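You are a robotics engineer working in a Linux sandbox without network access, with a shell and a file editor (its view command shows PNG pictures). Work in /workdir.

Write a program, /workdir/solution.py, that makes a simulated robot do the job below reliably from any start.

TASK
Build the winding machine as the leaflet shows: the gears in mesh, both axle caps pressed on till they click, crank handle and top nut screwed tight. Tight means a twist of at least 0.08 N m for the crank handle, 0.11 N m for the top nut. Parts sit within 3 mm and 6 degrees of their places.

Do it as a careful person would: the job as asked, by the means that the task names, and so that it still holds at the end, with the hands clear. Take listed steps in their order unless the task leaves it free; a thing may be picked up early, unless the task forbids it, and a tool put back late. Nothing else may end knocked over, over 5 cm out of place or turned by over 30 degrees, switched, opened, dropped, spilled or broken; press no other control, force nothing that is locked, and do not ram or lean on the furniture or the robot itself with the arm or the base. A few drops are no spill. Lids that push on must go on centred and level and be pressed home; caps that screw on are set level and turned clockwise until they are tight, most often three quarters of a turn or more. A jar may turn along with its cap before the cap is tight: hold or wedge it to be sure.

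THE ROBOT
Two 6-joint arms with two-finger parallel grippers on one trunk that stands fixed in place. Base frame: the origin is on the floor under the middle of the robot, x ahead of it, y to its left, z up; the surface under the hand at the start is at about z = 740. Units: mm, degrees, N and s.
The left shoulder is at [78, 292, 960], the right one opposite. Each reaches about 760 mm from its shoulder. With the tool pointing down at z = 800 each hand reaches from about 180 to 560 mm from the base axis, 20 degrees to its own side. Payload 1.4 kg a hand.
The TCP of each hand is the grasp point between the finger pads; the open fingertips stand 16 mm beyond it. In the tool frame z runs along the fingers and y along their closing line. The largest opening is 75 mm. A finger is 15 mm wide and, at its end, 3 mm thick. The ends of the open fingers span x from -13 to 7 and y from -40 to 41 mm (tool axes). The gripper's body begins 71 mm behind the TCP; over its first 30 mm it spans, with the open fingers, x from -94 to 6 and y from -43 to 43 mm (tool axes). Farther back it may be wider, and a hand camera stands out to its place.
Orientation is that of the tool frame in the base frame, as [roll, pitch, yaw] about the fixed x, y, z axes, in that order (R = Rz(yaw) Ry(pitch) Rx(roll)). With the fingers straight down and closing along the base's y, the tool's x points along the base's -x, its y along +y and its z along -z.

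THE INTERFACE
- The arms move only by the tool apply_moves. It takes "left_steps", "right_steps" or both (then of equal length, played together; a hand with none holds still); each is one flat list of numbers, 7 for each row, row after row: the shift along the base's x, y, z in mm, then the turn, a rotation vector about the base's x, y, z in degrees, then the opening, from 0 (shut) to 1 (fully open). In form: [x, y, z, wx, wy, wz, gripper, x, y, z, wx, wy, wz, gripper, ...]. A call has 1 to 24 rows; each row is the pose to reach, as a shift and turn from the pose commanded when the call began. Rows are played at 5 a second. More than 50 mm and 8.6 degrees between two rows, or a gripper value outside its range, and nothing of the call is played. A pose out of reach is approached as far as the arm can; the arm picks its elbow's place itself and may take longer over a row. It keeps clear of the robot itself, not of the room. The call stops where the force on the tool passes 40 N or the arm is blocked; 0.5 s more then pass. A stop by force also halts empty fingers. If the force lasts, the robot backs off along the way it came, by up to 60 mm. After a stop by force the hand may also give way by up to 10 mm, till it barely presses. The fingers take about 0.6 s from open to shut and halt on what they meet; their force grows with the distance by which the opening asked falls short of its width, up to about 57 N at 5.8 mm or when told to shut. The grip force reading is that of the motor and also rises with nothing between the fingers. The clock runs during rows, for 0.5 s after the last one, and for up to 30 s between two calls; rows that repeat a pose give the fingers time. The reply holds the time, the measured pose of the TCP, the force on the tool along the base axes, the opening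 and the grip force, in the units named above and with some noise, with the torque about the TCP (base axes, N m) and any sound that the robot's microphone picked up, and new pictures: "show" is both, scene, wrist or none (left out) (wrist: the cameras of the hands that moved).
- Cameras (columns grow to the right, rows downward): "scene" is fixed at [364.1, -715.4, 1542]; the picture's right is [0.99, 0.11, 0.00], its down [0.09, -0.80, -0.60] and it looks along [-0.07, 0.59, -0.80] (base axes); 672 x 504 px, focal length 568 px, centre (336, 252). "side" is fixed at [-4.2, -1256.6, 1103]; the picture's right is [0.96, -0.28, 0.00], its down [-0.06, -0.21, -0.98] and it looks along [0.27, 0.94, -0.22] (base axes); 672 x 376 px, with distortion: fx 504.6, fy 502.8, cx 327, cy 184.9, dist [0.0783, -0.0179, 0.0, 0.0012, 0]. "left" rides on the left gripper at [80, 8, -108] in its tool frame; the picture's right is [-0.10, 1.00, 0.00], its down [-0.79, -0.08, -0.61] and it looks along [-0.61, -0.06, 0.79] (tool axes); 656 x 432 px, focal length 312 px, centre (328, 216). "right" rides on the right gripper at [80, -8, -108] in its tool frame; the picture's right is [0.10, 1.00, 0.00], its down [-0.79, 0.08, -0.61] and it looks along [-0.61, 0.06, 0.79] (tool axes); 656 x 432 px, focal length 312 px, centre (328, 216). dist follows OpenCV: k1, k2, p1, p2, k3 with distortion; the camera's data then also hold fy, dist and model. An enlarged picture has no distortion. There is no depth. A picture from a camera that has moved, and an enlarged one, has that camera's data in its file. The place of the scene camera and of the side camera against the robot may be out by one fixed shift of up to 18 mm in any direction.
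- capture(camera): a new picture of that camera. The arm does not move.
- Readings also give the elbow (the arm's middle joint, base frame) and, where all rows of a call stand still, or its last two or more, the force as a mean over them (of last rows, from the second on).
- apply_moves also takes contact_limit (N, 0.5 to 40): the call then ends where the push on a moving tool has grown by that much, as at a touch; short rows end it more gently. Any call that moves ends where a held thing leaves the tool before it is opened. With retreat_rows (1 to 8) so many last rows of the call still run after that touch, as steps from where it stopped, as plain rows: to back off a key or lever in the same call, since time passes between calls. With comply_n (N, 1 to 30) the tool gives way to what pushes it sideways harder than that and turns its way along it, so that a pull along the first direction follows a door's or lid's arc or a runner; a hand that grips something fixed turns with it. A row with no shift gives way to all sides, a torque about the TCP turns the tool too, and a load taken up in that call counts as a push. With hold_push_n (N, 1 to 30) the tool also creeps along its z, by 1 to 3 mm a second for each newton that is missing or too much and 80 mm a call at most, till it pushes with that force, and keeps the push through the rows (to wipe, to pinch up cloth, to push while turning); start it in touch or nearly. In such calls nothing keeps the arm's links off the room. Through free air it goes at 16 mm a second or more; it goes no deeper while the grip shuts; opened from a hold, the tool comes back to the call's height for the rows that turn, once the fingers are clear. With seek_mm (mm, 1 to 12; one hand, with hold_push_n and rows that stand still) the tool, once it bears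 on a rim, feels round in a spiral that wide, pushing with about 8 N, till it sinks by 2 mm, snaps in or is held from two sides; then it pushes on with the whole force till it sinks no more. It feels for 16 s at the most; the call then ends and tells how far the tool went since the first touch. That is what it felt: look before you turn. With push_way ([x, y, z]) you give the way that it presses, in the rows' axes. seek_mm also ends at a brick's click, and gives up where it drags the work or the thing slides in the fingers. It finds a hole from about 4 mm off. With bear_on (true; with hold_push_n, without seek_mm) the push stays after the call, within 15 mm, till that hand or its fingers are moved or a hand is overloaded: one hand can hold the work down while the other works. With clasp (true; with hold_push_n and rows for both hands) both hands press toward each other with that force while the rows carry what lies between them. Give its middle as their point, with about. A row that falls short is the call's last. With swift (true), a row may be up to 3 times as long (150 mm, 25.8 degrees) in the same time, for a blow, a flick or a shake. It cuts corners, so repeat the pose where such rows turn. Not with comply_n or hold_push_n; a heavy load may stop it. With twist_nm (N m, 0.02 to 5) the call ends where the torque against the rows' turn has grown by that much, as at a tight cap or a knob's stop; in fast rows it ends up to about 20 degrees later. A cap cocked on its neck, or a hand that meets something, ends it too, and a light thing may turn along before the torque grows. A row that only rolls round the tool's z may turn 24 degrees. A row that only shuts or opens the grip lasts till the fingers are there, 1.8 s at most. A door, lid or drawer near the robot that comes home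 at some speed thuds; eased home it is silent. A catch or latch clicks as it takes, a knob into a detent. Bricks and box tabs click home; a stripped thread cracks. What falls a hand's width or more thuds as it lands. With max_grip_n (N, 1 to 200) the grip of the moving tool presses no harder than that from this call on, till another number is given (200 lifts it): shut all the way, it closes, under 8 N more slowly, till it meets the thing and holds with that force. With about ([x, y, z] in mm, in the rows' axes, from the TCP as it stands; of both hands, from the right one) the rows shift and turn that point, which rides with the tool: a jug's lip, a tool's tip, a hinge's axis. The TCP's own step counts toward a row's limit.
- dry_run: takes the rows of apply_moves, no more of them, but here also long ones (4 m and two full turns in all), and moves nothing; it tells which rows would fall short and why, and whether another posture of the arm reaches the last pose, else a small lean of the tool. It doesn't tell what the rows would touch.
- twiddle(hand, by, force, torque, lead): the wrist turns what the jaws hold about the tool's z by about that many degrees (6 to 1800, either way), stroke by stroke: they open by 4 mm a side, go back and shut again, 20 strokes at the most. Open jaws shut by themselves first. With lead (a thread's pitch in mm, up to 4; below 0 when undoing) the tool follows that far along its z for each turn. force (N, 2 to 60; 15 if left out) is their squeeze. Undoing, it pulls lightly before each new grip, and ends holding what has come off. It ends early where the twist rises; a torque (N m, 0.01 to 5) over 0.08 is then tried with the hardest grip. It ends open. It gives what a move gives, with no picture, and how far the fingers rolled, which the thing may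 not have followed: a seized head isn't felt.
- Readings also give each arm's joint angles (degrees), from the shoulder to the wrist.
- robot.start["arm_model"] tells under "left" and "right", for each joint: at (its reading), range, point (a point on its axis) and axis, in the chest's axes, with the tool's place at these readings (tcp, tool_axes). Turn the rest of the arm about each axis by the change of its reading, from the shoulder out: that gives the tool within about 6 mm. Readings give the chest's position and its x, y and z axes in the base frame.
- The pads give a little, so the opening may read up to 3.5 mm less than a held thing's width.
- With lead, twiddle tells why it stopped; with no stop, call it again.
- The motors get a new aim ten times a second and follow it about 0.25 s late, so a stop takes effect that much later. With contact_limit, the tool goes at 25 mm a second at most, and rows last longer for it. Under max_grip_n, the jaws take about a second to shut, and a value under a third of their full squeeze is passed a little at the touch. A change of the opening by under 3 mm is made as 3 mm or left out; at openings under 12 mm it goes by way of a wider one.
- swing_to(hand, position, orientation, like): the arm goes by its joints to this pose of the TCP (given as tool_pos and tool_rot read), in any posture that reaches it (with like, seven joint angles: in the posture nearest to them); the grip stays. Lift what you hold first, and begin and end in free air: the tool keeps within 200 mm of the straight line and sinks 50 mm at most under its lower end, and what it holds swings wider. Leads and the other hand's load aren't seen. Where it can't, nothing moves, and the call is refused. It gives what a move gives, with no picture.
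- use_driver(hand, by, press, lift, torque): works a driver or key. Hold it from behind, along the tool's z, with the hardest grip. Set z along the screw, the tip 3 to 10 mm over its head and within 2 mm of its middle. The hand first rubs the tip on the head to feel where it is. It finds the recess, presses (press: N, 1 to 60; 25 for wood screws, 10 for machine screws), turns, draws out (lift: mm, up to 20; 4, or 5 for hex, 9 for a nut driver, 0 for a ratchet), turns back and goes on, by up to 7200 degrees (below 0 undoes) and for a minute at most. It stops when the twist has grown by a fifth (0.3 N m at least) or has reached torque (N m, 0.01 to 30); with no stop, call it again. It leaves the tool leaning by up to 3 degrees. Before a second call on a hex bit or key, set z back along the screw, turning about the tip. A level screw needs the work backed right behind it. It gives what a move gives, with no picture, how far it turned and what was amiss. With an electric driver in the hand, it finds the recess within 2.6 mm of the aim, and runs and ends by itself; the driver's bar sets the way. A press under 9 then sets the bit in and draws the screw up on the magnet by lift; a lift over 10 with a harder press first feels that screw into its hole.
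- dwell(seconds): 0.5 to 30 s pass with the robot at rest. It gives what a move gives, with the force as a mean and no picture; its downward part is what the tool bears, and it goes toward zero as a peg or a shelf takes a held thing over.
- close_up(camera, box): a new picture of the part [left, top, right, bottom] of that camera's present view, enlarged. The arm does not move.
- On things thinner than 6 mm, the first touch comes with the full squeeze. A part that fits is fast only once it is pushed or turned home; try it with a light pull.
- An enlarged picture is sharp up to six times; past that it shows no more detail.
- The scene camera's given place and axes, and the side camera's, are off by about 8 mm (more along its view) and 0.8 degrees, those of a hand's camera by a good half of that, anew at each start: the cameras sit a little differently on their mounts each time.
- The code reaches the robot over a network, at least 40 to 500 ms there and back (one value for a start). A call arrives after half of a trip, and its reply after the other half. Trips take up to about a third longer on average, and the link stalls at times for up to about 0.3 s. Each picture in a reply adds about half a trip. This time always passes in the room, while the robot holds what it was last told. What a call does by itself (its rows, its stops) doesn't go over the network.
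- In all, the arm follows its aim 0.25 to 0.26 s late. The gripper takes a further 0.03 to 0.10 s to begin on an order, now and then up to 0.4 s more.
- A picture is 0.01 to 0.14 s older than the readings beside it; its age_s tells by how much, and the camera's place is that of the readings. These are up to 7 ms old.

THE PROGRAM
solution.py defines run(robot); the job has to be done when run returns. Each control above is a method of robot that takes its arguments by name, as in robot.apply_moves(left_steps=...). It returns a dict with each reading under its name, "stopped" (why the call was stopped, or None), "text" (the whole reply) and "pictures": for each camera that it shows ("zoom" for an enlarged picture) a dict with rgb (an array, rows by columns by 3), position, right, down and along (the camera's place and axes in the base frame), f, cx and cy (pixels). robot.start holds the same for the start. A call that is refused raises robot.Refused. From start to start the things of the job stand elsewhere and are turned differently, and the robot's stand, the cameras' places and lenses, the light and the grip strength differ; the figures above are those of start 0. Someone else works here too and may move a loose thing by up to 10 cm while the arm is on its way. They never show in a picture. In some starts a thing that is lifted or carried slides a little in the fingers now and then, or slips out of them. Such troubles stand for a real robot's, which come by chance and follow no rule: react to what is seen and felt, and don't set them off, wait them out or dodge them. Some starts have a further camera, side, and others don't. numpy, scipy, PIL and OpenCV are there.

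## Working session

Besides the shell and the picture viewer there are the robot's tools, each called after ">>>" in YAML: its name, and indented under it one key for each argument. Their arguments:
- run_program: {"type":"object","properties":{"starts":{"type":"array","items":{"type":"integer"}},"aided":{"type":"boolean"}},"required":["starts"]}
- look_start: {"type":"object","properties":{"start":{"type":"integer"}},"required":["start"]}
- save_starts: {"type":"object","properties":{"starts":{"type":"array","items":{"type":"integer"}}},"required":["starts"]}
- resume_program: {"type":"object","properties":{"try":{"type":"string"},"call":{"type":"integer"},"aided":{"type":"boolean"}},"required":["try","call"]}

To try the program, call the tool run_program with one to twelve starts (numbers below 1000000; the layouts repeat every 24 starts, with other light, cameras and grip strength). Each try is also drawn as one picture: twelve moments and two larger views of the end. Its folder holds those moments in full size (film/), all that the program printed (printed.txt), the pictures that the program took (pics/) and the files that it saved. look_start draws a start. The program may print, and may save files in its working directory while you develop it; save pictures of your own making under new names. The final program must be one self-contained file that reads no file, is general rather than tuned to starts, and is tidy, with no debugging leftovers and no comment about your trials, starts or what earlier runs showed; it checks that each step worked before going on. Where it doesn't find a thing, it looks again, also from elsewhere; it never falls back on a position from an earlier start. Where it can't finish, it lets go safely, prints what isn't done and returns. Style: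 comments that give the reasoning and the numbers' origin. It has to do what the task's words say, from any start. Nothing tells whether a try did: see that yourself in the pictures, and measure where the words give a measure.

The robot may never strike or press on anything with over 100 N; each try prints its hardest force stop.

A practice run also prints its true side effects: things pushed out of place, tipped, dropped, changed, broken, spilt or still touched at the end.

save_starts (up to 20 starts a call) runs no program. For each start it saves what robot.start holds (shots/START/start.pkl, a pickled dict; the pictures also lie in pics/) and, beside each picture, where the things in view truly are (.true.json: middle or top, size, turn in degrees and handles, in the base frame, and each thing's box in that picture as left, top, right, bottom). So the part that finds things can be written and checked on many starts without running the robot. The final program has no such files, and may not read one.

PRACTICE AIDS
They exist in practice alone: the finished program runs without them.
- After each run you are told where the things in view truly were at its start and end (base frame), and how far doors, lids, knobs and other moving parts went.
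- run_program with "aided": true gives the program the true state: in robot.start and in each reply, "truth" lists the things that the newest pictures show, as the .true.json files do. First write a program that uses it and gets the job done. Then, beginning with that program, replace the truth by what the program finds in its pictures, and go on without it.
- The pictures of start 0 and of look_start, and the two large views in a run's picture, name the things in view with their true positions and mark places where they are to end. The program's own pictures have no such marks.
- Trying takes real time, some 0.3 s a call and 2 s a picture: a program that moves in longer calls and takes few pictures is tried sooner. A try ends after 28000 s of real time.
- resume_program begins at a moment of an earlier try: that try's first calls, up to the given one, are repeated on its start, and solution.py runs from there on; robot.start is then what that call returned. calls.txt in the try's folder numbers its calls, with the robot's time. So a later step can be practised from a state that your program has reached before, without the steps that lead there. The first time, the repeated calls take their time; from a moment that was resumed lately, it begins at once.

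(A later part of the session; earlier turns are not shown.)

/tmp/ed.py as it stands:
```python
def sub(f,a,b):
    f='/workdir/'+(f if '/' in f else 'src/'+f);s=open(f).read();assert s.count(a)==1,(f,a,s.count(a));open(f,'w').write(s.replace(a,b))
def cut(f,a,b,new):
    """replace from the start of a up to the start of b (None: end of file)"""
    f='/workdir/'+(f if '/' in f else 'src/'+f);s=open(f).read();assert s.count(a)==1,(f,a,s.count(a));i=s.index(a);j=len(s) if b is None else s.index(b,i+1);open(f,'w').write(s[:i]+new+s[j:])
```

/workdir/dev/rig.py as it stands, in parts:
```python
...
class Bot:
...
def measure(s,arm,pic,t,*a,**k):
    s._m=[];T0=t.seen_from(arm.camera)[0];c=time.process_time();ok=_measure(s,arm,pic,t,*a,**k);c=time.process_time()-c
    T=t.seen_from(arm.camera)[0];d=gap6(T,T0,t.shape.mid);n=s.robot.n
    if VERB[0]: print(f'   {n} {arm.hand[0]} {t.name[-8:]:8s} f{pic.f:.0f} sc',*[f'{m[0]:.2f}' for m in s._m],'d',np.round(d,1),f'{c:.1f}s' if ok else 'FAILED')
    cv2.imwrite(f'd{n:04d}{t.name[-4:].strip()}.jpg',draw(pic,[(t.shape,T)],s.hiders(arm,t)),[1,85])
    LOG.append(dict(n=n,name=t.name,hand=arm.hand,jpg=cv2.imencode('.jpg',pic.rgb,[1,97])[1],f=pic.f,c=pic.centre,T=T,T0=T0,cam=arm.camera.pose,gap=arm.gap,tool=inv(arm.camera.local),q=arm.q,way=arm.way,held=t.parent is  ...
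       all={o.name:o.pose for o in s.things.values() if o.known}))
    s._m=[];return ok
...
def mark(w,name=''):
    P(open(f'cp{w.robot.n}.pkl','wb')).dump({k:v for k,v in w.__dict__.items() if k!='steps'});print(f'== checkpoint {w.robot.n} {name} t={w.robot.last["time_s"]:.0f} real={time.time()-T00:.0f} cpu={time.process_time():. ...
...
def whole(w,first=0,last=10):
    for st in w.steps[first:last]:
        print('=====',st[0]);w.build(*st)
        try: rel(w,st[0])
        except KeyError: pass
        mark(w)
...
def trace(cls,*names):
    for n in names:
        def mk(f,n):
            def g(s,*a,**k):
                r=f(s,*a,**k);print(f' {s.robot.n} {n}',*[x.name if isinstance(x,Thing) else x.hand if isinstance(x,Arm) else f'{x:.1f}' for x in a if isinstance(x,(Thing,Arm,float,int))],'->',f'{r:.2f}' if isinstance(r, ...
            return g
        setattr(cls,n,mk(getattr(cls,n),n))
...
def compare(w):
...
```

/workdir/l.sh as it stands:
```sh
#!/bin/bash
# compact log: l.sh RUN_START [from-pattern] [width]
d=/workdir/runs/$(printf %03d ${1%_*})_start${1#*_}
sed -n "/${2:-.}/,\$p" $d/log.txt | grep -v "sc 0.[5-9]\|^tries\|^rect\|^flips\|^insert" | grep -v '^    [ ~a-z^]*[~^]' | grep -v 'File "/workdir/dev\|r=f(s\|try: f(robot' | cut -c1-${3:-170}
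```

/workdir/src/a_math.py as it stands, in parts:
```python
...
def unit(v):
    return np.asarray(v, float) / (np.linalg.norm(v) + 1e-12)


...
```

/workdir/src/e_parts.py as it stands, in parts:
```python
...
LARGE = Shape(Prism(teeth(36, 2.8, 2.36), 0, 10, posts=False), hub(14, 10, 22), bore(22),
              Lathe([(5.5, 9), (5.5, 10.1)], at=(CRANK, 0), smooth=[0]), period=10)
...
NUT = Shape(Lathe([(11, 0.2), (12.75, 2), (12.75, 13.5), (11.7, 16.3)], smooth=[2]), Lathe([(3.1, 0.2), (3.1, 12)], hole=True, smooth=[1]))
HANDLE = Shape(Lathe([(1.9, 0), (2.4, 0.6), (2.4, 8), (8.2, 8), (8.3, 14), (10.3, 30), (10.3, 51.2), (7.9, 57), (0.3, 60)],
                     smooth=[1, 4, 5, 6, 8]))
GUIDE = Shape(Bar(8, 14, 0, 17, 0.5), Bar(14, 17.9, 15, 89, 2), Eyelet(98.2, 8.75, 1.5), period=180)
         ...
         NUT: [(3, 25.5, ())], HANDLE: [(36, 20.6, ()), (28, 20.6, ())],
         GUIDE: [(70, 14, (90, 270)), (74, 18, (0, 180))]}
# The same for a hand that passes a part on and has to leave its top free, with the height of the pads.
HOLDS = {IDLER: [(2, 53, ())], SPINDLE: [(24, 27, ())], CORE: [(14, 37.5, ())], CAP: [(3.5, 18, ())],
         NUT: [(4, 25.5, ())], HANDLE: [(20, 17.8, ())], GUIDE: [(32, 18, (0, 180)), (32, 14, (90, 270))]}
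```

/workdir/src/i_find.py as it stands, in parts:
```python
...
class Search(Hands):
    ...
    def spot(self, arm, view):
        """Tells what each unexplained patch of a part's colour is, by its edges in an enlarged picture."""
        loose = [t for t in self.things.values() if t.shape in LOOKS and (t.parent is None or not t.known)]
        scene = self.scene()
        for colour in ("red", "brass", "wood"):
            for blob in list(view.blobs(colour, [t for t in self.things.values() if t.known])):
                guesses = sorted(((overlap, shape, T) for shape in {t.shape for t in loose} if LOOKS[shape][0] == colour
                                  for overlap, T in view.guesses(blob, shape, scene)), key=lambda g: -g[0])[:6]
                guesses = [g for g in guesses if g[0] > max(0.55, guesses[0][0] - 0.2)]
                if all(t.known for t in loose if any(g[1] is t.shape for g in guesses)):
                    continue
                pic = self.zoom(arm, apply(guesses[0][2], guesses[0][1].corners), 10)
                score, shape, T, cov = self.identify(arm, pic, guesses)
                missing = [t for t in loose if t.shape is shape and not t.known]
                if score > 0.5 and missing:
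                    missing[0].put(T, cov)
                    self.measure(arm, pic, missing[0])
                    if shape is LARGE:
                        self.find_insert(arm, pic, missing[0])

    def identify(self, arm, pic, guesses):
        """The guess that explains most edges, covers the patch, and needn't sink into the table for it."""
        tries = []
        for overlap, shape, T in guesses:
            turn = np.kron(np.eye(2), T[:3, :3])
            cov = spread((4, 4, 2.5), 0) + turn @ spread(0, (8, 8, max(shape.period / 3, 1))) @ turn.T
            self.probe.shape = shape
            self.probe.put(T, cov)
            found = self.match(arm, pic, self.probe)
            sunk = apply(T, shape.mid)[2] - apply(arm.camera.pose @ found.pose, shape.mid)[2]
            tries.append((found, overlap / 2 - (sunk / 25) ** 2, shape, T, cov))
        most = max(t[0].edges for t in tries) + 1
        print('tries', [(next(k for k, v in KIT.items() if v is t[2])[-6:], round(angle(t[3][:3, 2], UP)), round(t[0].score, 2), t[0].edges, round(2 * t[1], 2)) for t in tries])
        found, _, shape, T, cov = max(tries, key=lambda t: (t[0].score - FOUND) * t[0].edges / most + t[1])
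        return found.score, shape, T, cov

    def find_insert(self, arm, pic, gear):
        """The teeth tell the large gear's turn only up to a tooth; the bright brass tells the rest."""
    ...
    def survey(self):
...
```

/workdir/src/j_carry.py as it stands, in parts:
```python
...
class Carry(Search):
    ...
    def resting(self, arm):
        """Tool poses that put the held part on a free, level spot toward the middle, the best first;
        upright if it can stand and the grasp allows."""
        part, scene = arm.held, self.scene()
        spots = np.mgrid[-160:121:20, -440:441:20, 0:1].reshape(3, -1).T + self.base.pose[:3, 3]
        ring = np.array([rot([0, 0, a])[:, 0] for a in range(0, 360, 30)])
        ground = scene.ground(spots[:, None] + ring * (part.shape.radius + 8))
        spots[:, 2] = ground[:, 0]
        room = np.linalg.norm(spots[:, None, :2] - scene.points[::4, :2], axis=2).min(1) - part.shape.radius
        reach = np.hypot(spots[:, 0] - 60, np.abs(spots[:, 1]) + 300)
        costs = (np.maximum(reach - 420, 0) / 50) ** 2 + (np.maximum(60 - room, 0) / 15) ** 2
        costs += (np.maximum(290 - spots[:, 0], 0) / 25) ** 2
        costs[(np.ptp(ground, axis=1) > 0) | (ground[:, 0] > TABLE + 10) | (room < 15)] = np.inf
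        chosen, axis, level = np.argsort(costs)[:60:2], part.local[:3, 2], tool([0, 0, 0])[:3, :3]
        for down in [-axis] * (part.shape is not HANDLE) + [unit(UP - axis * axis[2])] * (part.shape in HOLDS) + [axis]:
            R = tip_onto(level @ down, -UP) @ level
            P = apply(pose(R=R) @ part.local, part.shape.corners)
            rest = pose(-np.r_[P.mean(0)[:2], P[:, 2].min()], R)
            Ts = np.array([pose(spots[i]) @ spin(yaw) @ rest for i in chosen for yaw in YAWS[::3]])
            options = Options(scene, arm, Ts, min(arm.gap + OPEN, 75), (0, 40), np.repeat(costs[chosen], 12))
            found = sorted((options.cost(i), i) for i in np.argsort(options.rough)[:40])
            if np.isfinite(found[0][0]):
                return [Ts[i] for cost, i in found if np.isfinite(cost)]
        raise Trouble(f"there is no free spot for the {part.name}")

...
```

View /workdir/v/m.jpg

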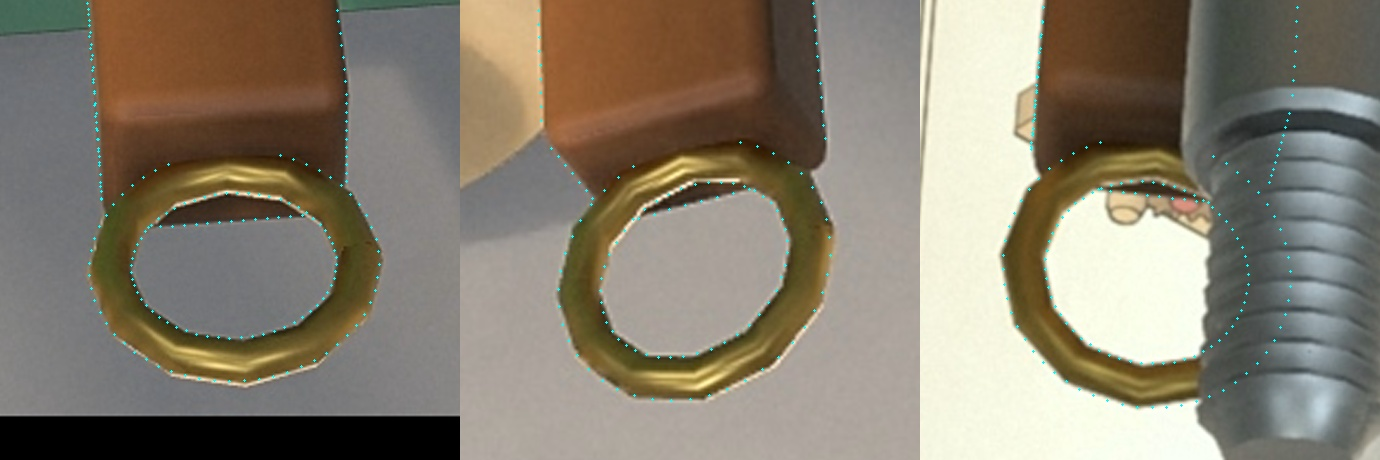

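```bash
cd /workdir; cp -r src /tmp/src_036; PYTHONPATH=/tmp python3 - <<'E'
from ed import *
sub('e_parts.py','(8.2, 8), (8.3, 14), (10.3, 30), (10.3, 51.2), (7.9, 57)','(8.3, 8), (8.4, 14), (10.45, 30), (10.45, 51.2), (8, 57)')
sub('e_parts.py','(74, 18, (0, 180))]}','(74, 20.5, (0, 180))]}')
cut('i_find.py','''                score, shape, T, cov = self.identify''','    def identify','''                score, overlap, shape, T, cov = self.identify(arm, pic, guesses)
                missing = [t for t in loose if t.shape is shape and not t.known]
                # The guide's few straight edges match many a shadow; a real one scores over 0.7.
                if missing and min(score + 0.07, overlap) > (0.74 if shape is GUIDE else 0.6):
                    missing[0].put(T, cov)
                    self.measure(arm, pic, missing[0])
                    if shape is LARGE:
                        self.find_insert(arm, pic, missing[0])

''')
sub('i_find.py','tries.append((found, overlap / 2 - (sunk / 25) ** 2, shape, T, cov))','tries.append((found, overlap - (sunk / 18) ** 2, shape, T, cov))')
sub('i_find.py','round(2 * t[1], 2))','round(t[1], 2))')
sub('i_find.py','''        found, _, shape, T, cov = max(tries, key=lambda t: (t[0].score - FOUND) * t[0].edges / most + t[1])
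        return found.score, shape, T, cov''','''        found, *guess = max(tries, key=lambda t: (t[0].score - FOUND) * t[0].edges / most + t[1] / 2)
        return found.score, *guess''')
sub('j_carry.py','''        for down in [-axis] * (part.shape is not HANDLE) + [unit(UP - axis * axis[2])] * (part.shape in HOLDS) + [axis]:
''','''        across = unit(UP - axis * axis[2])
        # A handle that is held by its top is put on its tip, at a slant, and topples from there.
        downs = [-axis] * (part.shape is not HANDLE) + [across] * (part.shape in HOLDS)
        for down in downs + [axis] * (part.shape is not HANDLE) + [unit(across - axis * k) for k in (0.6, 1, 2)]:
''')
E
cat > solution.py <<'E'
import sys;sys.path.insert(0,'/workdir/dev')
from rig import *
trace(Carry,'take','hand_over','set_down','clasp','find','bring','enter','ease','lower','leave')
@guarded
def run(robot):
    w=Job(Bot(robot))
    try: w.survey()
    finally: mark(w);compare(w)
    whole(w)
E
grep -h "^tries" runs/03[3-6]*/log.txt | python3 -c "
import sys,re
from numpy import float64
import numpy as np
rows=[]
for l in sys.stdin:
    t=eval(l[6:]);m=max(x[3] for x in t)+1
    if len(t[0])<5: continue
    b=max(t,key=lambda x:(x[2]-.42)*x[3]/m+x[4]/2);rows.append(b)
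for r in sorted(rows,key=lambda r:min(r[2]+.07,r[4]))[:60]: print(r)
"
```

```text
('g core', 94, 0.2, 305, np.float64(0.65))
('handle', 84, 0.21, 174, np.float64(0.73))
('handle', 96, 0.22, 150, np.float64(0.71))
('g core', 94, 0.24, 207, np.float64(0.76))
('g core', 0, 0.29, 285, np.float64(0.79))
('g core', 94, 0.29, 281, np.float64(0.73))
(' guide', 90, 0.3, 232, np.float64(0.68))
('r gear', 180, 0.3, 397, np.float64(0.73))
('g core', 94, 0.31, 294, np.float64(0.76))
(' guide', 90, 0.4, 212, np.float64(0.6))
(' guide', 90, 0.61, 262, np.float64(0.55))
('handle', 84, 0.49, 103, np.float64(0.65))
('op nut', 15, 0.62, 100, np.float64(0.58))
(' guide', 0, 0.54, 254, np.float64(0.63))
('g core', 12, 0.54, 291, np.float64(0.88))
('op nut', 0, 0.81, 94, np.float64(0.63))
('g core', 12, 0.6, 272, np.float64(0.91))
('g core', 0, 0.62, 283, np.float64(0.96))
('g core', 12, 0.62, 299, np.float64(0.94))
(' guide', 0, 0.88, 297, np.float64(0.71))
('handle', 96, 0.83, 106, np.float64(0.72))
(' guide', 0, 0.79, 291, np.float64(0.72))
('op nut', 15, 0.71, 119, np.float64(0.75))
('handle', 96, 0.68, 229, np.float64(0.82))
(' guide', 0, 0.81, 190, np.float64(0.76))
('op nut', 0, 0.75, 95, np.float64(0.76))
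('e gear', 0, 0.78, 499, np.float64(0.77))
('e gear', 0, 0.7, 452, np.float64(0.83))
(' guide', 0, 0.93, 177, np.float64(0.78))
('handle', 84, 0.8, 235, np.float64(0.79))
('e gear', 0, 0.8, 376, np.float64(0.79))
('e gear', 0, 0.8, 638, np.float64(0.79))
(' plate', 0, 0.72, 386, np.float64(0.96))
(' plate', 0, 0.73, 373, np.float64(0.9))
('handle', 84, 0.78, 166, np.float64(0.8))
('st cap', 0, 0.9, 62, np.float64(0.81))
('e gear', 0, 0.74, 427, np.float64(0.92))
('r gear', 0, 0.85, 527, np.float64(0.82))
('handle', 96, 0.85, 175, np.float64(0.82))
(' plate', 0, 0.75, 343, np.float64(0.98))
('r gear', 0, 0.86, 531, np.float64(0.84))
('handle', 96, 0.77, 151, np.float64(0.86))
('handle', 84, 0.78, 164, np.float64(0.86))
('handle', 96, 0.89, 117, np.float64(0.86))
('e gear', 0, 0.79, 529, np.float64(0.86))
(' plate', 0, 0.79, 346, np.float64(0.97))
(' guide', 0, 0.93, 151, np.float64(0.87))
('e gear', 0, 0.84, 655, np.float64(0.87))
('st cap', 0, 0.8, 77, np.float64(0.88))
('r gear', 0, 0.8, 547, np.float64(0.96))
('st cap', 0, 0.88, 77, np.float64(0.88))
('r gear', 0, 0.82, 536, np.float64(0.93))
('st cap', 180, 0.82, 70, np.float64(0.92))
('e gear', 0, 0.84, 646, np.float64(0.89))
('st cap', 0, 0.86, 68, np.float64(0.89))
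('st cap', 22, 0.92, 79, np.float64(0.9))
('st cap', 22, 0.9, 69, np.float64(0.9))
('handle', 96, 0.85, 146, np.float64(0.93))
('st cap', 0, 0.91, 71, np.float64(0.92))
```

```bash
cd /workdir; PYTHONPATH=/tmp python3 - <<'E'
from ed import *
sub('i_find.py','if missing and min(score + 0.07, overlap) > (0.74 if shape is GUIDE else 0.6):','if missing and score > (0.68 if shape is GUIDE else 0.52) and overlap > 0.58:')
E
python3 -c "
import sys;sys.path.insert(0,'dev')
import rig"
```

```text
(no output)
```

>>> run_program:
  starts: [0,1,3,6]
  aided: true

```text
start 0: the program ran to its end; ended at 279 s after 142 calls; force stops 0; side effects: none; picture: runs/037_start0/film.png
truly, at the start (base frame, mm): machine base middle [383.0, -14.0, 816.0], turned 141.0 degrees; large gear middle [473.0, -303.0, 757.0], turned -100.0 degrees; idler gear middle [271.0, -224.0, 756.0], turned -34.0 degrees; spindle gear middle [280.0, -297.0, 780.0], turned 169.0 degrees; yarn plate middle [513.0, 318.0, 754.0], turned -14.0 degrees; winding core middle [282.0, 250.0, 776.0], turned -97.0 degrees; yarn guide middle [432.0, 359.0, 801.0], turned 4.0 degrees; axle cap middle [273.0, -424.0, 750.0], turned 75.0 degrees; axle cap middle [503.0, -392.0, 753.0], turned -118.0 degrees; crank handle middle [378.0, -450.0, 753.0], turned -178.0 degrees; top nut middle [497.0, 206.0, 754.0], turned -161.0 degrees; machine parts board middle [377.0, 295.0, 751.0], turned -86.0 degrees; gear board middle [403.0, -327.0, 749.0], turned -100.0 degrees; machine leaflet middle [687.0, -78.0, 873.0], turned -89.0 degrees
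truly, at the end (base frame, mm): machine base middle [383.0, -14.0, 816.0], turned 141.0 degrees; large gear middle [473.0, -303.0, 757.0], turned -100.0 degrees; idler gear middle [271.0, -224.0, 756.0], turned -34.0 degrees; spindle gear middle [280.0, -297.0, 780.0], turned 169.0 degrees; yarn plate middle [513.0, 318.0, 754.0], turned -14.0 degrees; winding core middle [282.0, 250.0, 776.0], turned -97.0 degrees; yarn guide middle [432.0, 359.0, 801.0], turned 4.0 degrees; axle cap middle [273.0, -424.0, 750.0], turned 75.0 degrees; axle cap middle [503.0, -392.0, 753.0], turned -118.0 degrees; crank handle middle [378.0, -450.0, 753.0], turned -178.0 degrees; top nut middle [497.0, 206.0, 754.0], turned -161.0 degrees; gear board middle [403.0, -327.0, 749.0], turned -100.0 degrees; machine parts board middle [377.0, 295.0, 751.0], turned -86.0 degrees; machine leaflet middle [687.0, -78.0, 873.0], turned -89.0 degrees
truly, parts that move: light switch rocker turns from -7 (shut) to 7 (open) degrees: 7 at the start, 7 to 7 on the way, 7 at the end; door lever turns from 0 (shut) to 40 (open) degrees: -0 at the start, -0 to -0 on the way, -0 at the end
EXC Trouble('the yarn guide is not to be seen') ['run:88', 'run:7', 'survey:265', 'g:80', 'find:281']

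start 1: the program ran to its end; ended at 979 s after 503 calls; force stops 0; side effects: none; picture: runs/037_start1/film.png
truly, at the start (base frame, mm): machine base middle [460.0, 65.0, 816.0], turned 131.0 degrees; large gear middle [622.0, -218.0, 757.0], turned 85.0 degrees; idler gear middle [471.0, -144.0, 757.0], turned -126.0 degrees; spindle gear middle [407.0, -346.0, 778.0], turned -17.0 degrees; yarn plate middle [541.0, 299.0, 754.0], turned 169.0 degrees; winding core middle [429.0, 456.0, 776.0], turned 70.0 degrees; yarn guide middle [559.0, 448.0, 801.0], turned -4.0 degrees; axle cap middle [364.0, -130.0, 747.0], turned -92.0 degrees; axle cap middle [498.0, -265.0, 753.0], turned -175.0 degrees; crank handle middle [359.0, -292.0, 750.0], turned -162.0 degrees; top nut middle [669.0, 468.0, 748.0], turned -41.0 degrees; gear board middle [525.0, -227.0, 749.0], turned -92.0 degrees; machine parts board middle [495.0, 393.0, 751.0], turned -94.0 degrees
truly, at the end (base frame, mm): machine base middle [524.0, 78.0, 816.0], turned 129.0 degrees; large gear middle [478.0, 136.0, 775.0], turned 115.0 degrees; idler gear middle [527.0, 75.0, 775.0], turned -122.0 degrees; spindle gear middle [553.0, 42.0, 798.0], turned 58.0 degrees; yarn plate middle [541.0, 299.0, 754.0], turned 169.0 degrees; winding core middle [429.0, 456.0, 776.0], turned 70.0 degrees; yarn guide middle [559.0, 448.0, 801.0], turned -4.0 degrees; axle cap middle [527.0, 75.0, 795.0], turned -103.0 degrees; axle cap middle [498.0, -265.0, 753.0], turned -175.0 degrees; crank handle middle [359.0, -292.0, 750.0], turned -162.0 degrees; top nut middle [669.0, 468.0, 748.0], turned -41.0 degrees; machine leaflet middle [791.0, 76.0, 873.0], turned -88.0 degrees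; gear board middle [525.0, -227.0, 749.0], turned -92.0 degrees; machine parts board middle [495.0, 393.0, 751.0], turned -94.0 degrees
EXC Trouble('the first cap could not be fitted') ['run:88', 'run:9', 'whole:69', 'build:90']

start 3: the program ran to its end; ended at 748 s after 398 calls; force stops 0; side effects: gear winder cap0 is still touched; picture: runs/037_start3/film.png
truly, at the start (base frame, mm): machine base middle [396.0, -107.0, 816.0], turned -13.0 degrees; large gear middle [535.0, -384.0, 757.0], turned -24.0 degrees; idler gear middle [380.0, -279.0, 757.0], turned -85.0 degrees; spindle gear middle [282.0, -414.0, 778.0], turned 37.0 degrees; yarn plate middle [475.0, 156.0, 754.0], turned 141.0 degrees; winding core middle [564.0, 333.0, 774.0], turned 148.0 degrees; yarn guide middle [478.0, 292.0, 801.0], turned -2.0 degrees; axle cap middle [570.0, -500.0, 747.0], turned 172.0 degrees; axle cap middle [356.0, -395.0, 753.0], turned 28.0 degrees; crank handle middle [525.0, -536.0, 749.0], turned 115.0 degrees; top nut middle [565.0, 254.0, 752.0], turned 53.0 degrees; machine parts board middle [416.0, 234.0, 751.0], turned -92.0 degrees; gear board middle [433.0, -370.0, 749.0], turned -91.0 degrees; machine leaflet middle [690.0, -76.0, 873.0], turned -91.0 degrees
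truly, at the end (base frame, mm): machine base middle [396.0, -107.0, 816.0], turned -13.0 degrees; large gear middle [469.0, -124.0, 775.0], turned -67.0 degrees; idler gear middle [392.0, -106.0, 775.0], turned -85.0 degrees; spindle gear middle [351.0, -96.0, 798.0], turned 37.0 degrees; yarn plate middle [475.0, 156.0, 754.0], turned 141.0 degrees; winding core middle [564.0, 333.0, 774.0], turned 148.0 degrees; yarn guide middle [478.0, 292.0, 801.0], turned -2.0 degrees; axle cap middle [257.0, -403.0, 942.0], turned -136.0 degrees; axle cap middle [392.0, -106.0, 794.0], turned 73.0 degrees; crank handle middle [525.0, -536.0, 749.0], turned 115.0 degrees; top nut middle [565.0, 254.0, 752.0], turned 53.0 degrees; gear board middle [433.0, -370.0, 749.0], turned -91.0 degrees; machine parts board middle [416.0, 234.0, 751.0], turned -92.0 degrees
truly, parts that move: light switch rocker turns from -7 (shut) to 7 (open) degrees: 7 at the start, 7 to 7 on the way, 7 at the end
EXC Trouble('the second cap could not be fitted') ['run:88', 'run:9', 'whole:69', 'build:90']

start 6: the program ran to its end; ended at 1672 s after 973 calls; force stops 0; side effects: gear winder plate is still touched; picture: runs/037_start6/film.png
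truly, at the start (base frame, mm): machine base middle [440.0, -132.0, 816.0], turned 62.0 degrees; large gear middle [523.0, -387.0, 757.0], turned -89.0 degrees; idler gear middle [312.0, -357.0, 756.0], turned 165.0 degrees; spindle gear middle [344.0, -459.0, 780.0], turned 138.0 degrees; yarn plate middle [564.0, 129.0, 754.0], turned -115.0 degrees; winding core middle [511.0, 301.0, 774.0], turned -177.0 degrees; yarn guide middle [526.0, 235.0, 801.0], turned 0.0 degrees; axle cap middle [566.0, -559.0, 747.0], turned -73.0 degrees; axle cap middle [426.0, -552.0, 747.0], turned 175.0 degrees; crank handle middle [429.0, -385.0, 755.0], turned 148.0 degrees; top nut middle [418.0, 194.0, 754.0], turned -54.0 degrees; gear board middle [459.0, -424.0, 749.0], turned -89.0 degrees; machine parts board middle [466.0, 175.0, 751.0], turned -90.0 degrees
truly, at the end (base frame, mm): machine base middle [439.0, -133.0, 816.0], turned 62.0 degrees; large gear middle [475.0, -67.0, 775.0], turned 151.0 degrees; idler gear middle [438.0, -135.0, 775.0], turned -152.0 degrees; spindle gear middle [418.0, -173.0, 798.0], turned -151.0 degrees; yarn plate middle [418.0, -173.0, 840.0], turned -158.0 degrees; winding core middle [511.0, 301.0, 774.0], turned -177.0 degrees; yarn guide middle [526.0, 235.0, 801.0], turned 0.0 degrees; axle cap middle [438.0, -136.0, 794.0], turned -130.0 degrees; axle cap middle [475.0, -67.0, 794.0], turned -143.0 degrees; crank handle middle [429.0, -385.0, 755.0], turned 148.0 degrees; top nut middle [418.0, 194.0, 754.0], turned -54.0 degrees; gear board middle [459.0, -424.0, 749.0], turned -89.0 degrees; machine leaflet middle [742.0, -122.0, 873.0], turned -91.0 degrees; machine parts board middle [466.0, 175.0, 751.0], turned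 -90.0 degrees
EXC Trouble('the yarn plate could not be fitted') ['run:88', 'run:9', 'whole:69', 'build:90']
```

```bash
cd /workdir; grep -n "^tries" runs/037_start0/log.txt | grep guide | cut -c1-250; grep CMP runs/037_start*/log.txt; ./l.sh 37_1 "=====" 190 | head -120
```

```text
42:tries [(' guide', 0, 0.64, 191, np.float64(0.8)), ('handle', 0, 0.29, 130, np.float64(0.73))]
43:tries [('e gear', 100, 0.26, 302, np.float64(0.65)), (' guide', 90, 0.35, 168, np.float64(0.59)), ('handle', 0, 0.36, 131, np.float64(0.63)), ('handle', 96, 0.31, 121, np.float64(0.62)), ('r gear', 10, 0.21, 388, np.float64(0.55)), ('g core', 94, 
runs/037_start0/log.txt:CMP base -1,-0,-0 t0/0 y0 | t board -2,-2,-0 t0/0 y0 | t board -1,3,-1 t0/0 y-0 | le gear -2,-2,-0 t0/0 y-1 | er gear -2,-2,-0 t11/11 y1 | ge gear -4,-3,-0 t1/0 y0 | rst cap -2,-2,1 t27/28 | ond cap -3,-2,-1 t1/0 | n plate -2,4,-4 t1/0 y-0 | ng core -1,2,1 t0/0 | top nut 0,4,-4 t1/0 |  handle -4,-1,7 t96/98 | yarn guide MISSING | leaflet [-104.  -10.]
runs/037_start1/log.txt:CMP base 0,-6,-0 t0/0 y-1 | t board -2,-11,-0 t0/0 y-0 | t board 2,-3,-1 t0/0 y-1 | le gear -5,-11,2 t14/15 y-2 | er gear -4,-14,1 t1/0 y-1 | ge gear -4,-14,-3 t1/0 y-1 | rst cap -3,-11,-1 t1/0 | ond cap -4,-13,0 t1/0 | n plate 1,-4,-3 t0/0 y-1 | ng core 6,-2,2 t1/0 | top nut 5,-5,-1 t1/0 |  handle -6,-13,4 t90/90 | n guide 11,-4,-2 t2/0 y24 | leaflet [-111.97  -17.31]
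runs/037_start3/log.txt:CMP base 0,-0,-0 t0/0 y-1 | t board -2,-2,-0 t0/0 y-0 | t board 7,3,-1 t0/0 y-1 | le gear -5,-1,0 t16/16 y-0 | er gear -3,-3,-2 t1/0 y-0 | ge gear -5,-4,-1 t1/0 y-1 | rst cap -3,-2,-0 t1/0 | ond cap -5,-5,-1 t1/0 | n plate 9,-1,-1 t0/0 y-1 | ng core 5,0,5 t15/15 | top nut 8,-1,-1 t22/22 |  handle -7,-3,3 t88/88 | n guide 8,-0,0 t1/0 y-0 | leaflet [-102.97   -2.69]
runs/037_start6/log.txt:CMP base 2,-1,-0 t0/0 y-1 | t board 1,-3,-0 t0/0 y-0 | t board 4,2,-1 t0/0 y-1 | le gear 1,-5,0 t1/0 y-1 | er gear 1,-5,-1 t11/12 y1 | ge gear 1,-7,-0 t1/0 y0 | rst cap 3,-7,-1 t177/180 | ond cap 2,-6,0 t1/0 | n plate 4,-0,-2 t0/0 y-0 | ng core 4,-2,3 t12/12 | top nut 6,-1,-0 t1/0 |  handle 0,-5,2 t88/88 | n guide 5,0,-0 t1/0 y2 | leaflet [-106.97   -0.69]
===== spindle gear
 68 find spindle gear -> 
 81 clasp right spindle gear 17.7 -> 
 84 take right spindle gear 17.7 -> 1.00
   88 r base     f312 sc 0.26 0.46 d [-0.6 -0.8 -5.   0.1 -0.9  0. ] 0.7s
 89 bring right 145.0 -> 
   104 r base     f518 sc 0.30 0.30 d [0. 0. 0. 0. 0. 0.] FAILED
TROUBLE 104 the base is not where it was ['enter:176', 'lower:205', 'check:163', 'see_base:75', 'see:69', '__init__:14']
At the spindle gear: the base is not where it was.
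rose 8.086997016111354
 121 bring right 145.0 -> 
   136 r base     f529 sc 0.30 0.30 d [0. 0. 0. 0. 0. 0.] FAILED
TROUBLE 136 the base is not where it was ['enter:176', 'lower:205', 'check:163', 'see_base:75', 'see:69', '__init__:14']
At the spindle gear: the base is not where it was.
rose 11.46516704543751
 157 set_down right -> 
 161 find spindle gear -> 
 173 clasp left spindle gear 17.7 -> 
 176 take left spindle gear 17.7 -> 1.00
 181 bring left 145.0 -> 
 196 lower left 121.0 0.0 2.5 0.0 -> 123.09
 196 enter left 127.5 6.5 -> 
 208 ease left 118.0 -> 
 212 lower left 4.0 -> 3.92
 216 leave left 85.0 -> 0.05
   TRUE spindle gear: in base [-46.23   0.12] foot 3.0 top 71.0 yaw -71.0 tilt 0 base [524.0, 78.0] 129.0 0
== checkpoint 216  t=441 real=452 cpu=121
===== idler gear
 220 find idler gear -> 
 236 clasp left idler gear 24.0 -> 
 239 take left idler gear 24.0 -> 1.00
 246 bring left 52.0 -> 
 260 lower left 25.0 22.5 2.5 0.0 -> 26.46
 260 enter left 31.5 6.5 22.5 -> 
 271 ease left 22.0 -> 
 274 lower left 13.0 22.5 -> 14.05
 284 lower left 0.0 22.5 -> 0.37
 288 leave left 40.0 -> -0.04
   TRUE idler gear: in base [-4.22 -0.44] foot 3.0 top 25.0 yaw 109.0 tilt 0 base [524.0, 78.0] 129.0 0
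== checkpoint 288  t=578 real=589 cpu=151
===== large gear
 292 find large gear -> 
 306 clasp right large gear 28.0 -> 
 309 take right large gear 28.0 -> 1.00
 314 bring right 52.0 -> 
 327 lower right 25.0 10.0 2.5 0.0 -> 22.33
 327 enter right 31.5 6.5 10.0 -> 
 337 ease right 22.0 -> 
 340 lower right 13.0 10.0 -> 12.43
 350 lower right 0.0 10.0 -> -0.05
 354 leave right 40.0 -> 0.08
   TRUE large gear: in base [74.02 -0.75] foot 3.0 top 25.0 yaw -14.0 tilt 0 base [524.0, 78.0] 129.0 0
== checkpoint 354  t=704 real=715 cpu=191
===== first cap
 358 find first cap -> 
 371 clasp left first cap 18.0 -> 
 374 take left first cap 18.0 -> 1.00
 380 bring left 35.0 -> 
 397 ease left 8.5 -> 
push 10 [2.8, -2.1, 15.2] []
   ## stop 403 stopped in row 5 (left hand): the arm was blocked; the commanded pose is now the measured one
TROUBLE 403 the left arm was stopped in row 5 (left hand): the arm was blocked; the commanded pose is now the measured one ['build:82', 'put_cap:133', 'snap:121', 'push:260', 'send:124', 'he
At the first cap: the left arm was stopped in row 5 (left hand): the arm was blocked; the commanded pose is now the measured one.
rose 1.0065031119075911
 413 leave left 40.0 -> 1.04
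TROUBLE 423 the left arm fell 15 mm short ['build:84', 'press_cap:148', 'go:27', 'travel:182', 'follow:162']
FOLLOW 423 the left arm fell 15 mm short from [27.66 29.58 71.29 57.68 92.24  6.25] to [ 21.84  49.26  48.62  70.38  90.18 100.56] at [ 21.36  44.39  66.18  60.38  88.21 100.48] [21.4, 44.4,
At the first cap: the left arm fell 15 mm short.
TROUBLE 435 the left arm fell 16 mm short ['overview:151', '<genexpr>:151', 'view:55', 'go:27', 'travel:182', 'follow:162']
FOLLOW 435 the left arm fell 16 mm short from [ 19.12  10.32  97.77  50.26  82.88 -20.66] to [ 20.4   14.73  90.16  51.76  83.64 -19.9 ] at [ 20.04  15.05  92.89  51.88  83.58 -19.9 ] [20.1,
TROUBLE 437 the left arm fell 15 mm short ['overview:151', '<genexpr>:151', 'view:55', 'go:27', 'travel:182', 'follow:162']
FOLLOW 437 the left arm fell 15 mm short from [ 20.04  15.05  92.89  51.88  83.58 -19.9 ] to [ 24.35  33.97  82.92  39.37  84.95 -16.01] at [ 24.23  34.78  84.16  39.46  85.07 -15.72] [24.2,
TROUBLE 442 the left arm fell 17 mm short ['build:78', 'recover:63', 'view:55', 'go:27', 'travel:182', 'follow:162']
FOLLOW 442 the left arm fell 17 mm short from [22.63 37.53 58.53 61.28 90.7   1.26] to [27.79 30.05 80.01 45.55 93.01  6.18] at [27.62 30.4  83.49 45.29 92.06  6.63] [27.6, 30.4, 0.0, 83.5, 
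TROUBLE 446 the left arm fell 15 mm short ['build:84', 'press_cap:148', 'go:27', 'travel:182', 'follow:162']
FOLLOW 446 the left arm fell 15 mm short from [27.68 30.46 83.66 45.22 92.16  6.61] to [27.68 31.01 59.93 68.4  92.16  6.61] at [27.37 30.19 65.69 67.93 91.53  6.4 ] [27.4, 30.2, 0.0, 65.7, 
At the first cap: the left arm fell 15 mm short.
TROUBLE 457 the left arm fell 16 mm short ['build:78', 'recover:63', 'view:55', 'go:27', 'travel:182', 'follow:162']
FOLLOW 457 the left arm fell 16 mm short from [ 28.49   7.93 100.4   49.26  92.56   7.26] to [27.96 30.03 80.17 45.37 93.    6.15] at [27.68 30.02 84.03 44.21 92.52  6.29] [27.7, 30.0, 0.0, 
TROUBLE 462 the left arm fell 16 mm short ['build:84', 'press_cap:148', 'go:27', 'travel:182', 'follow:162']
FOLLOW 462 the left arm fell 16 mm short from [27.57 28.26 74.81 56.47 92.42  6.23] to [ 21.8   49.31  48.58  70.38  90.16 100.61] at [ 21.39  45.3   65.13  61.42  88.68 100.53] [21.4, 45.3,
At the first cap: the left arm fell 16 mm short.
TROUBLE 471 the left arm fell 15 mm short ['overview:151', '<genexpr>:151', 'view:55', 'go:27', 'travel:182', 'follow:162']
FOLLOW 471 the left arm fell 15 mm short from [ 21.29  39.8   68.5   65.82  87.5  100.49] to [28.87  7.9  98.55 49.43 93.23  7.18] at [ 28.73   8.19 102.09  48.49  92.65   7.44] [28.7, 8.2, 
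TROUBLE 473 the left arm fell 16 mm short ['overview:151', '<genexpr>:151', 'view:55', 'go:27', 'travel:182', 'follow:162']
FOLLOW 473 the left arm fell 16 mm short from [ 28.73   8.19 102.09  48.49  92.65   7.44] to [26.55 55.46 41.45 73.73 90.71  5.12] at [26.27 54.87 48.89 71.81 89.7   5.03] [26.3, 54.9, 0.0, 
TROUBLE 475 the left arm fell 15 mm short ['overview:151', '<genexpr>:151', 'view:55', 'go:27', 'travel:182', 'follow:162']
FOLLOW 475 the left arm fell 15 mm short from [26.27 54.87 48.89 71.81 89.7   5.03] to [ 19.12   9.98  96.07  50.77  83.13 -20.99] at [ 19.28  10.2   99.6   50.49  83.18 -20.78] [19.3, 10.2,
TROUBLE 477 the left arm fell 18 mm short ['overview:151', '<genexpr>:151', 'view:55', 'go:27', 'travel:182', 'follow:162']
FOLLOW 477 the left arm fell 18 mm short from [ 19.28  10.2   99.6   50.49  83.18 -20.78] to [26.46 55.46 41.45 73.73 90.74  5.12] at [26.38 55.41 47.91 72.4  90.3   5.18] [26.4, 55.4, 0.0, 
TROUBLE 482 the left arm fell 22 mm short ['build:78', 'recover:63', 'view:55', 'go:27', 'travel:182', 'follow:162']
FOLLOW 482 the left arm fell 22 mm short from [29.   34.46 63.54 61.   98.93 26.49] to [ 30.99  32.87  75.52  49.87 100.41  28.08] at [30.76 33.21 80.51 48.37 99.22 28.48] [30.8, 33.2, 0.0, 
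TROUBLE 486 the left arm fell 19 mm short ['build:84', 'press_cap:148', 'go:27', 'travel:182', 'follow:162']
FOLLOW 486 the left arm fell 19 mm short from [30.8  33.28 80.5  48.31 99.24 28.48] to [30.8  34.05 56.4  71.64 99.24 28.48] at [30.64 33.01 64.71 68.82 98.2  28.38] [30.6, 33.0, 0.0, 64.7, 
At the first cap: the left arm fell 19 mm short.
TROUBLE 494 the left arm fell 15 mm short ['overview:151', '<genexpr>:151', 'view:55', 'go:27', 'travel:182', 'follow:162']
FOLLOW 494 the left arm fell 15 mm short from [30.62 33.02 69.43 68.82 97.01 28.39] to [ 37.56  13.44  91.57  54.66 102.24  34.55] at [ 37.15  13.28  96.16  53.1  100.52  34.52] [37.2, 13.3,
TROUBLE 499 the left arm fell 20 mm short ['build:78', 'recover:63', 'view:55', 'go:27', 'travel:182', 'follow:162']
FOLLOW 499 the left arm fell 20 mm short from [26.12 54.17 46.08 71.89 91.17 24.88] to [ 31.22  33.16  75.12  50.09 100.42  28.38] at [30.91 33.48 80.41 48.49 98.9  28.68] [30.9, 33.5, 0.0, 
TROUBLE 503 the left arm fell 17 mm short ['build:84', 'press_cap:148', 'go:27', 'travel:182', 'follow:162']
FOLLOW 503 the left arm fell 17 mm short from [30.93 33.49 80.47 48.4  98.86 28.66] to [30.93 34.15 56.54 71.67 98.86 28.66] at [30.81 33.23 64.8  69.19 97.99 28.51] [30.8, 33.2, 0.0, 64.8, 
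At the first cap: the left arm fell 17 mm short.
TROUBLE 503 the first cap could not be fitted ['build:90']
Traceback (most recent call last):
  File "solution.py", line 9, in run
    whole(w)
  File "/workdir/src/l_run.py", line 90, in build
    raise Trouble(f"the {name} could not be fitted")
a_math.Trouble: the first cap could not be fitted
```

```bash
cd /workdir; ls runs/037_start1 | grep -v "^d0" | head -30; sed -n 398,426p runs/037_start1/calls.txt | cut -c1-260; grep -n "FOLLOW" runs/037_start1/log.txt | head -4
```

```text
calls.txt
cp216.pkl
cp288.pkl
cp354.pkl
cp64.pkl
film
film.png
log.pkl
log.txt
pics
printed.txt
solution.py
398 787.1 s apply_moves
399 789.1 s apply_moves
400 791.0 s apply_moves
401 792.0 s apply_moves
402 793.7 s apply_moves
403 796.0 s apply_moves
404 797.1 s apply_moves
405 798.1 s apply_moves
406 799.0 s apply_moves
407 801.0 s apply_moves
408 803.4 s apply_moves
409 805.2 s apply_moves
410 806.3 s apply_moves
411 809.3 s apply_moves
412 809.6 s close_up
413 811.1 s close_up
414 813.2 s apply_moves
415 816.0 s apply_moves
416 816.3 s close_up
417 817.0 s close_up
418 823.3 s apply_moves
419 823.5 s close_up
420 825.1 s close_up
421 827.8 s apply_moves
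422 832.9 s apply_moves
423 833.9 s apply_moves
424 834.8 s apply_moves
425 835.8 s apply_moves
426 836.8 s apply_moves
238:FOLLOW 423 the left arm fell 15 mm short from [27.66 29.58 71.29 57.68 92.24  6.25] to [ 21.84  49.26  48.62  70.38  90.18 100.56] at [ 21.36  44.39  66.18  60.38  88.21 100.48] [21.4, 44.4, 0.0, 66.2, 60.4, 88.2, 100.5] [511.46  73.28 875.51] [7.8, -4.2, -0.8]
243:FOLLOW 435 the left arm fell 16 mm short from [ 19.12  10.32  97.77  50.26  82.88 -20.66] to [ 20.4   14.73  90.16  51.76  83.64 -19.9 ] at [ 20.04  15.05  92.89  51.88  83.58 -19.9 ] [20.1, 15.0, 0.0, 92.9, 51.9, 83.6, -19.9] [421.32 165.21 949.89] [1.5, -1.1, 0.8]
245:FOLLOW 437 the left arm fell 15 mm short from [ 20.04  15.05  92.89  51.88  83.58 -19.9 ] to [ 24.35  33.97  82.92  39.37  84.95 -16.01] at [ 24.23  34.78  84.16  39.46  85.07 -15.72] [24.2, 34.8, 0.0, 84.1, 39.4, 85.1, -15.7] [482.64 109.82 863.06] [2.4, -1.6, 0.5]
250:FOLLOW 442 the left arm fell 17 mm short from [22.63 37.53 58.53 61.28 90.7   1.26] to [27.79 30.05 80.01 45.55 93.01  6.18] at [27.62 30.4  83.49 45.29 92.06  6.63] [27.6, 30.4, 0.0, 83.5, 45.3, 92.1, 6.6] [457.85  96.47 895.11] [3.2, -2.1, 0.9]
```

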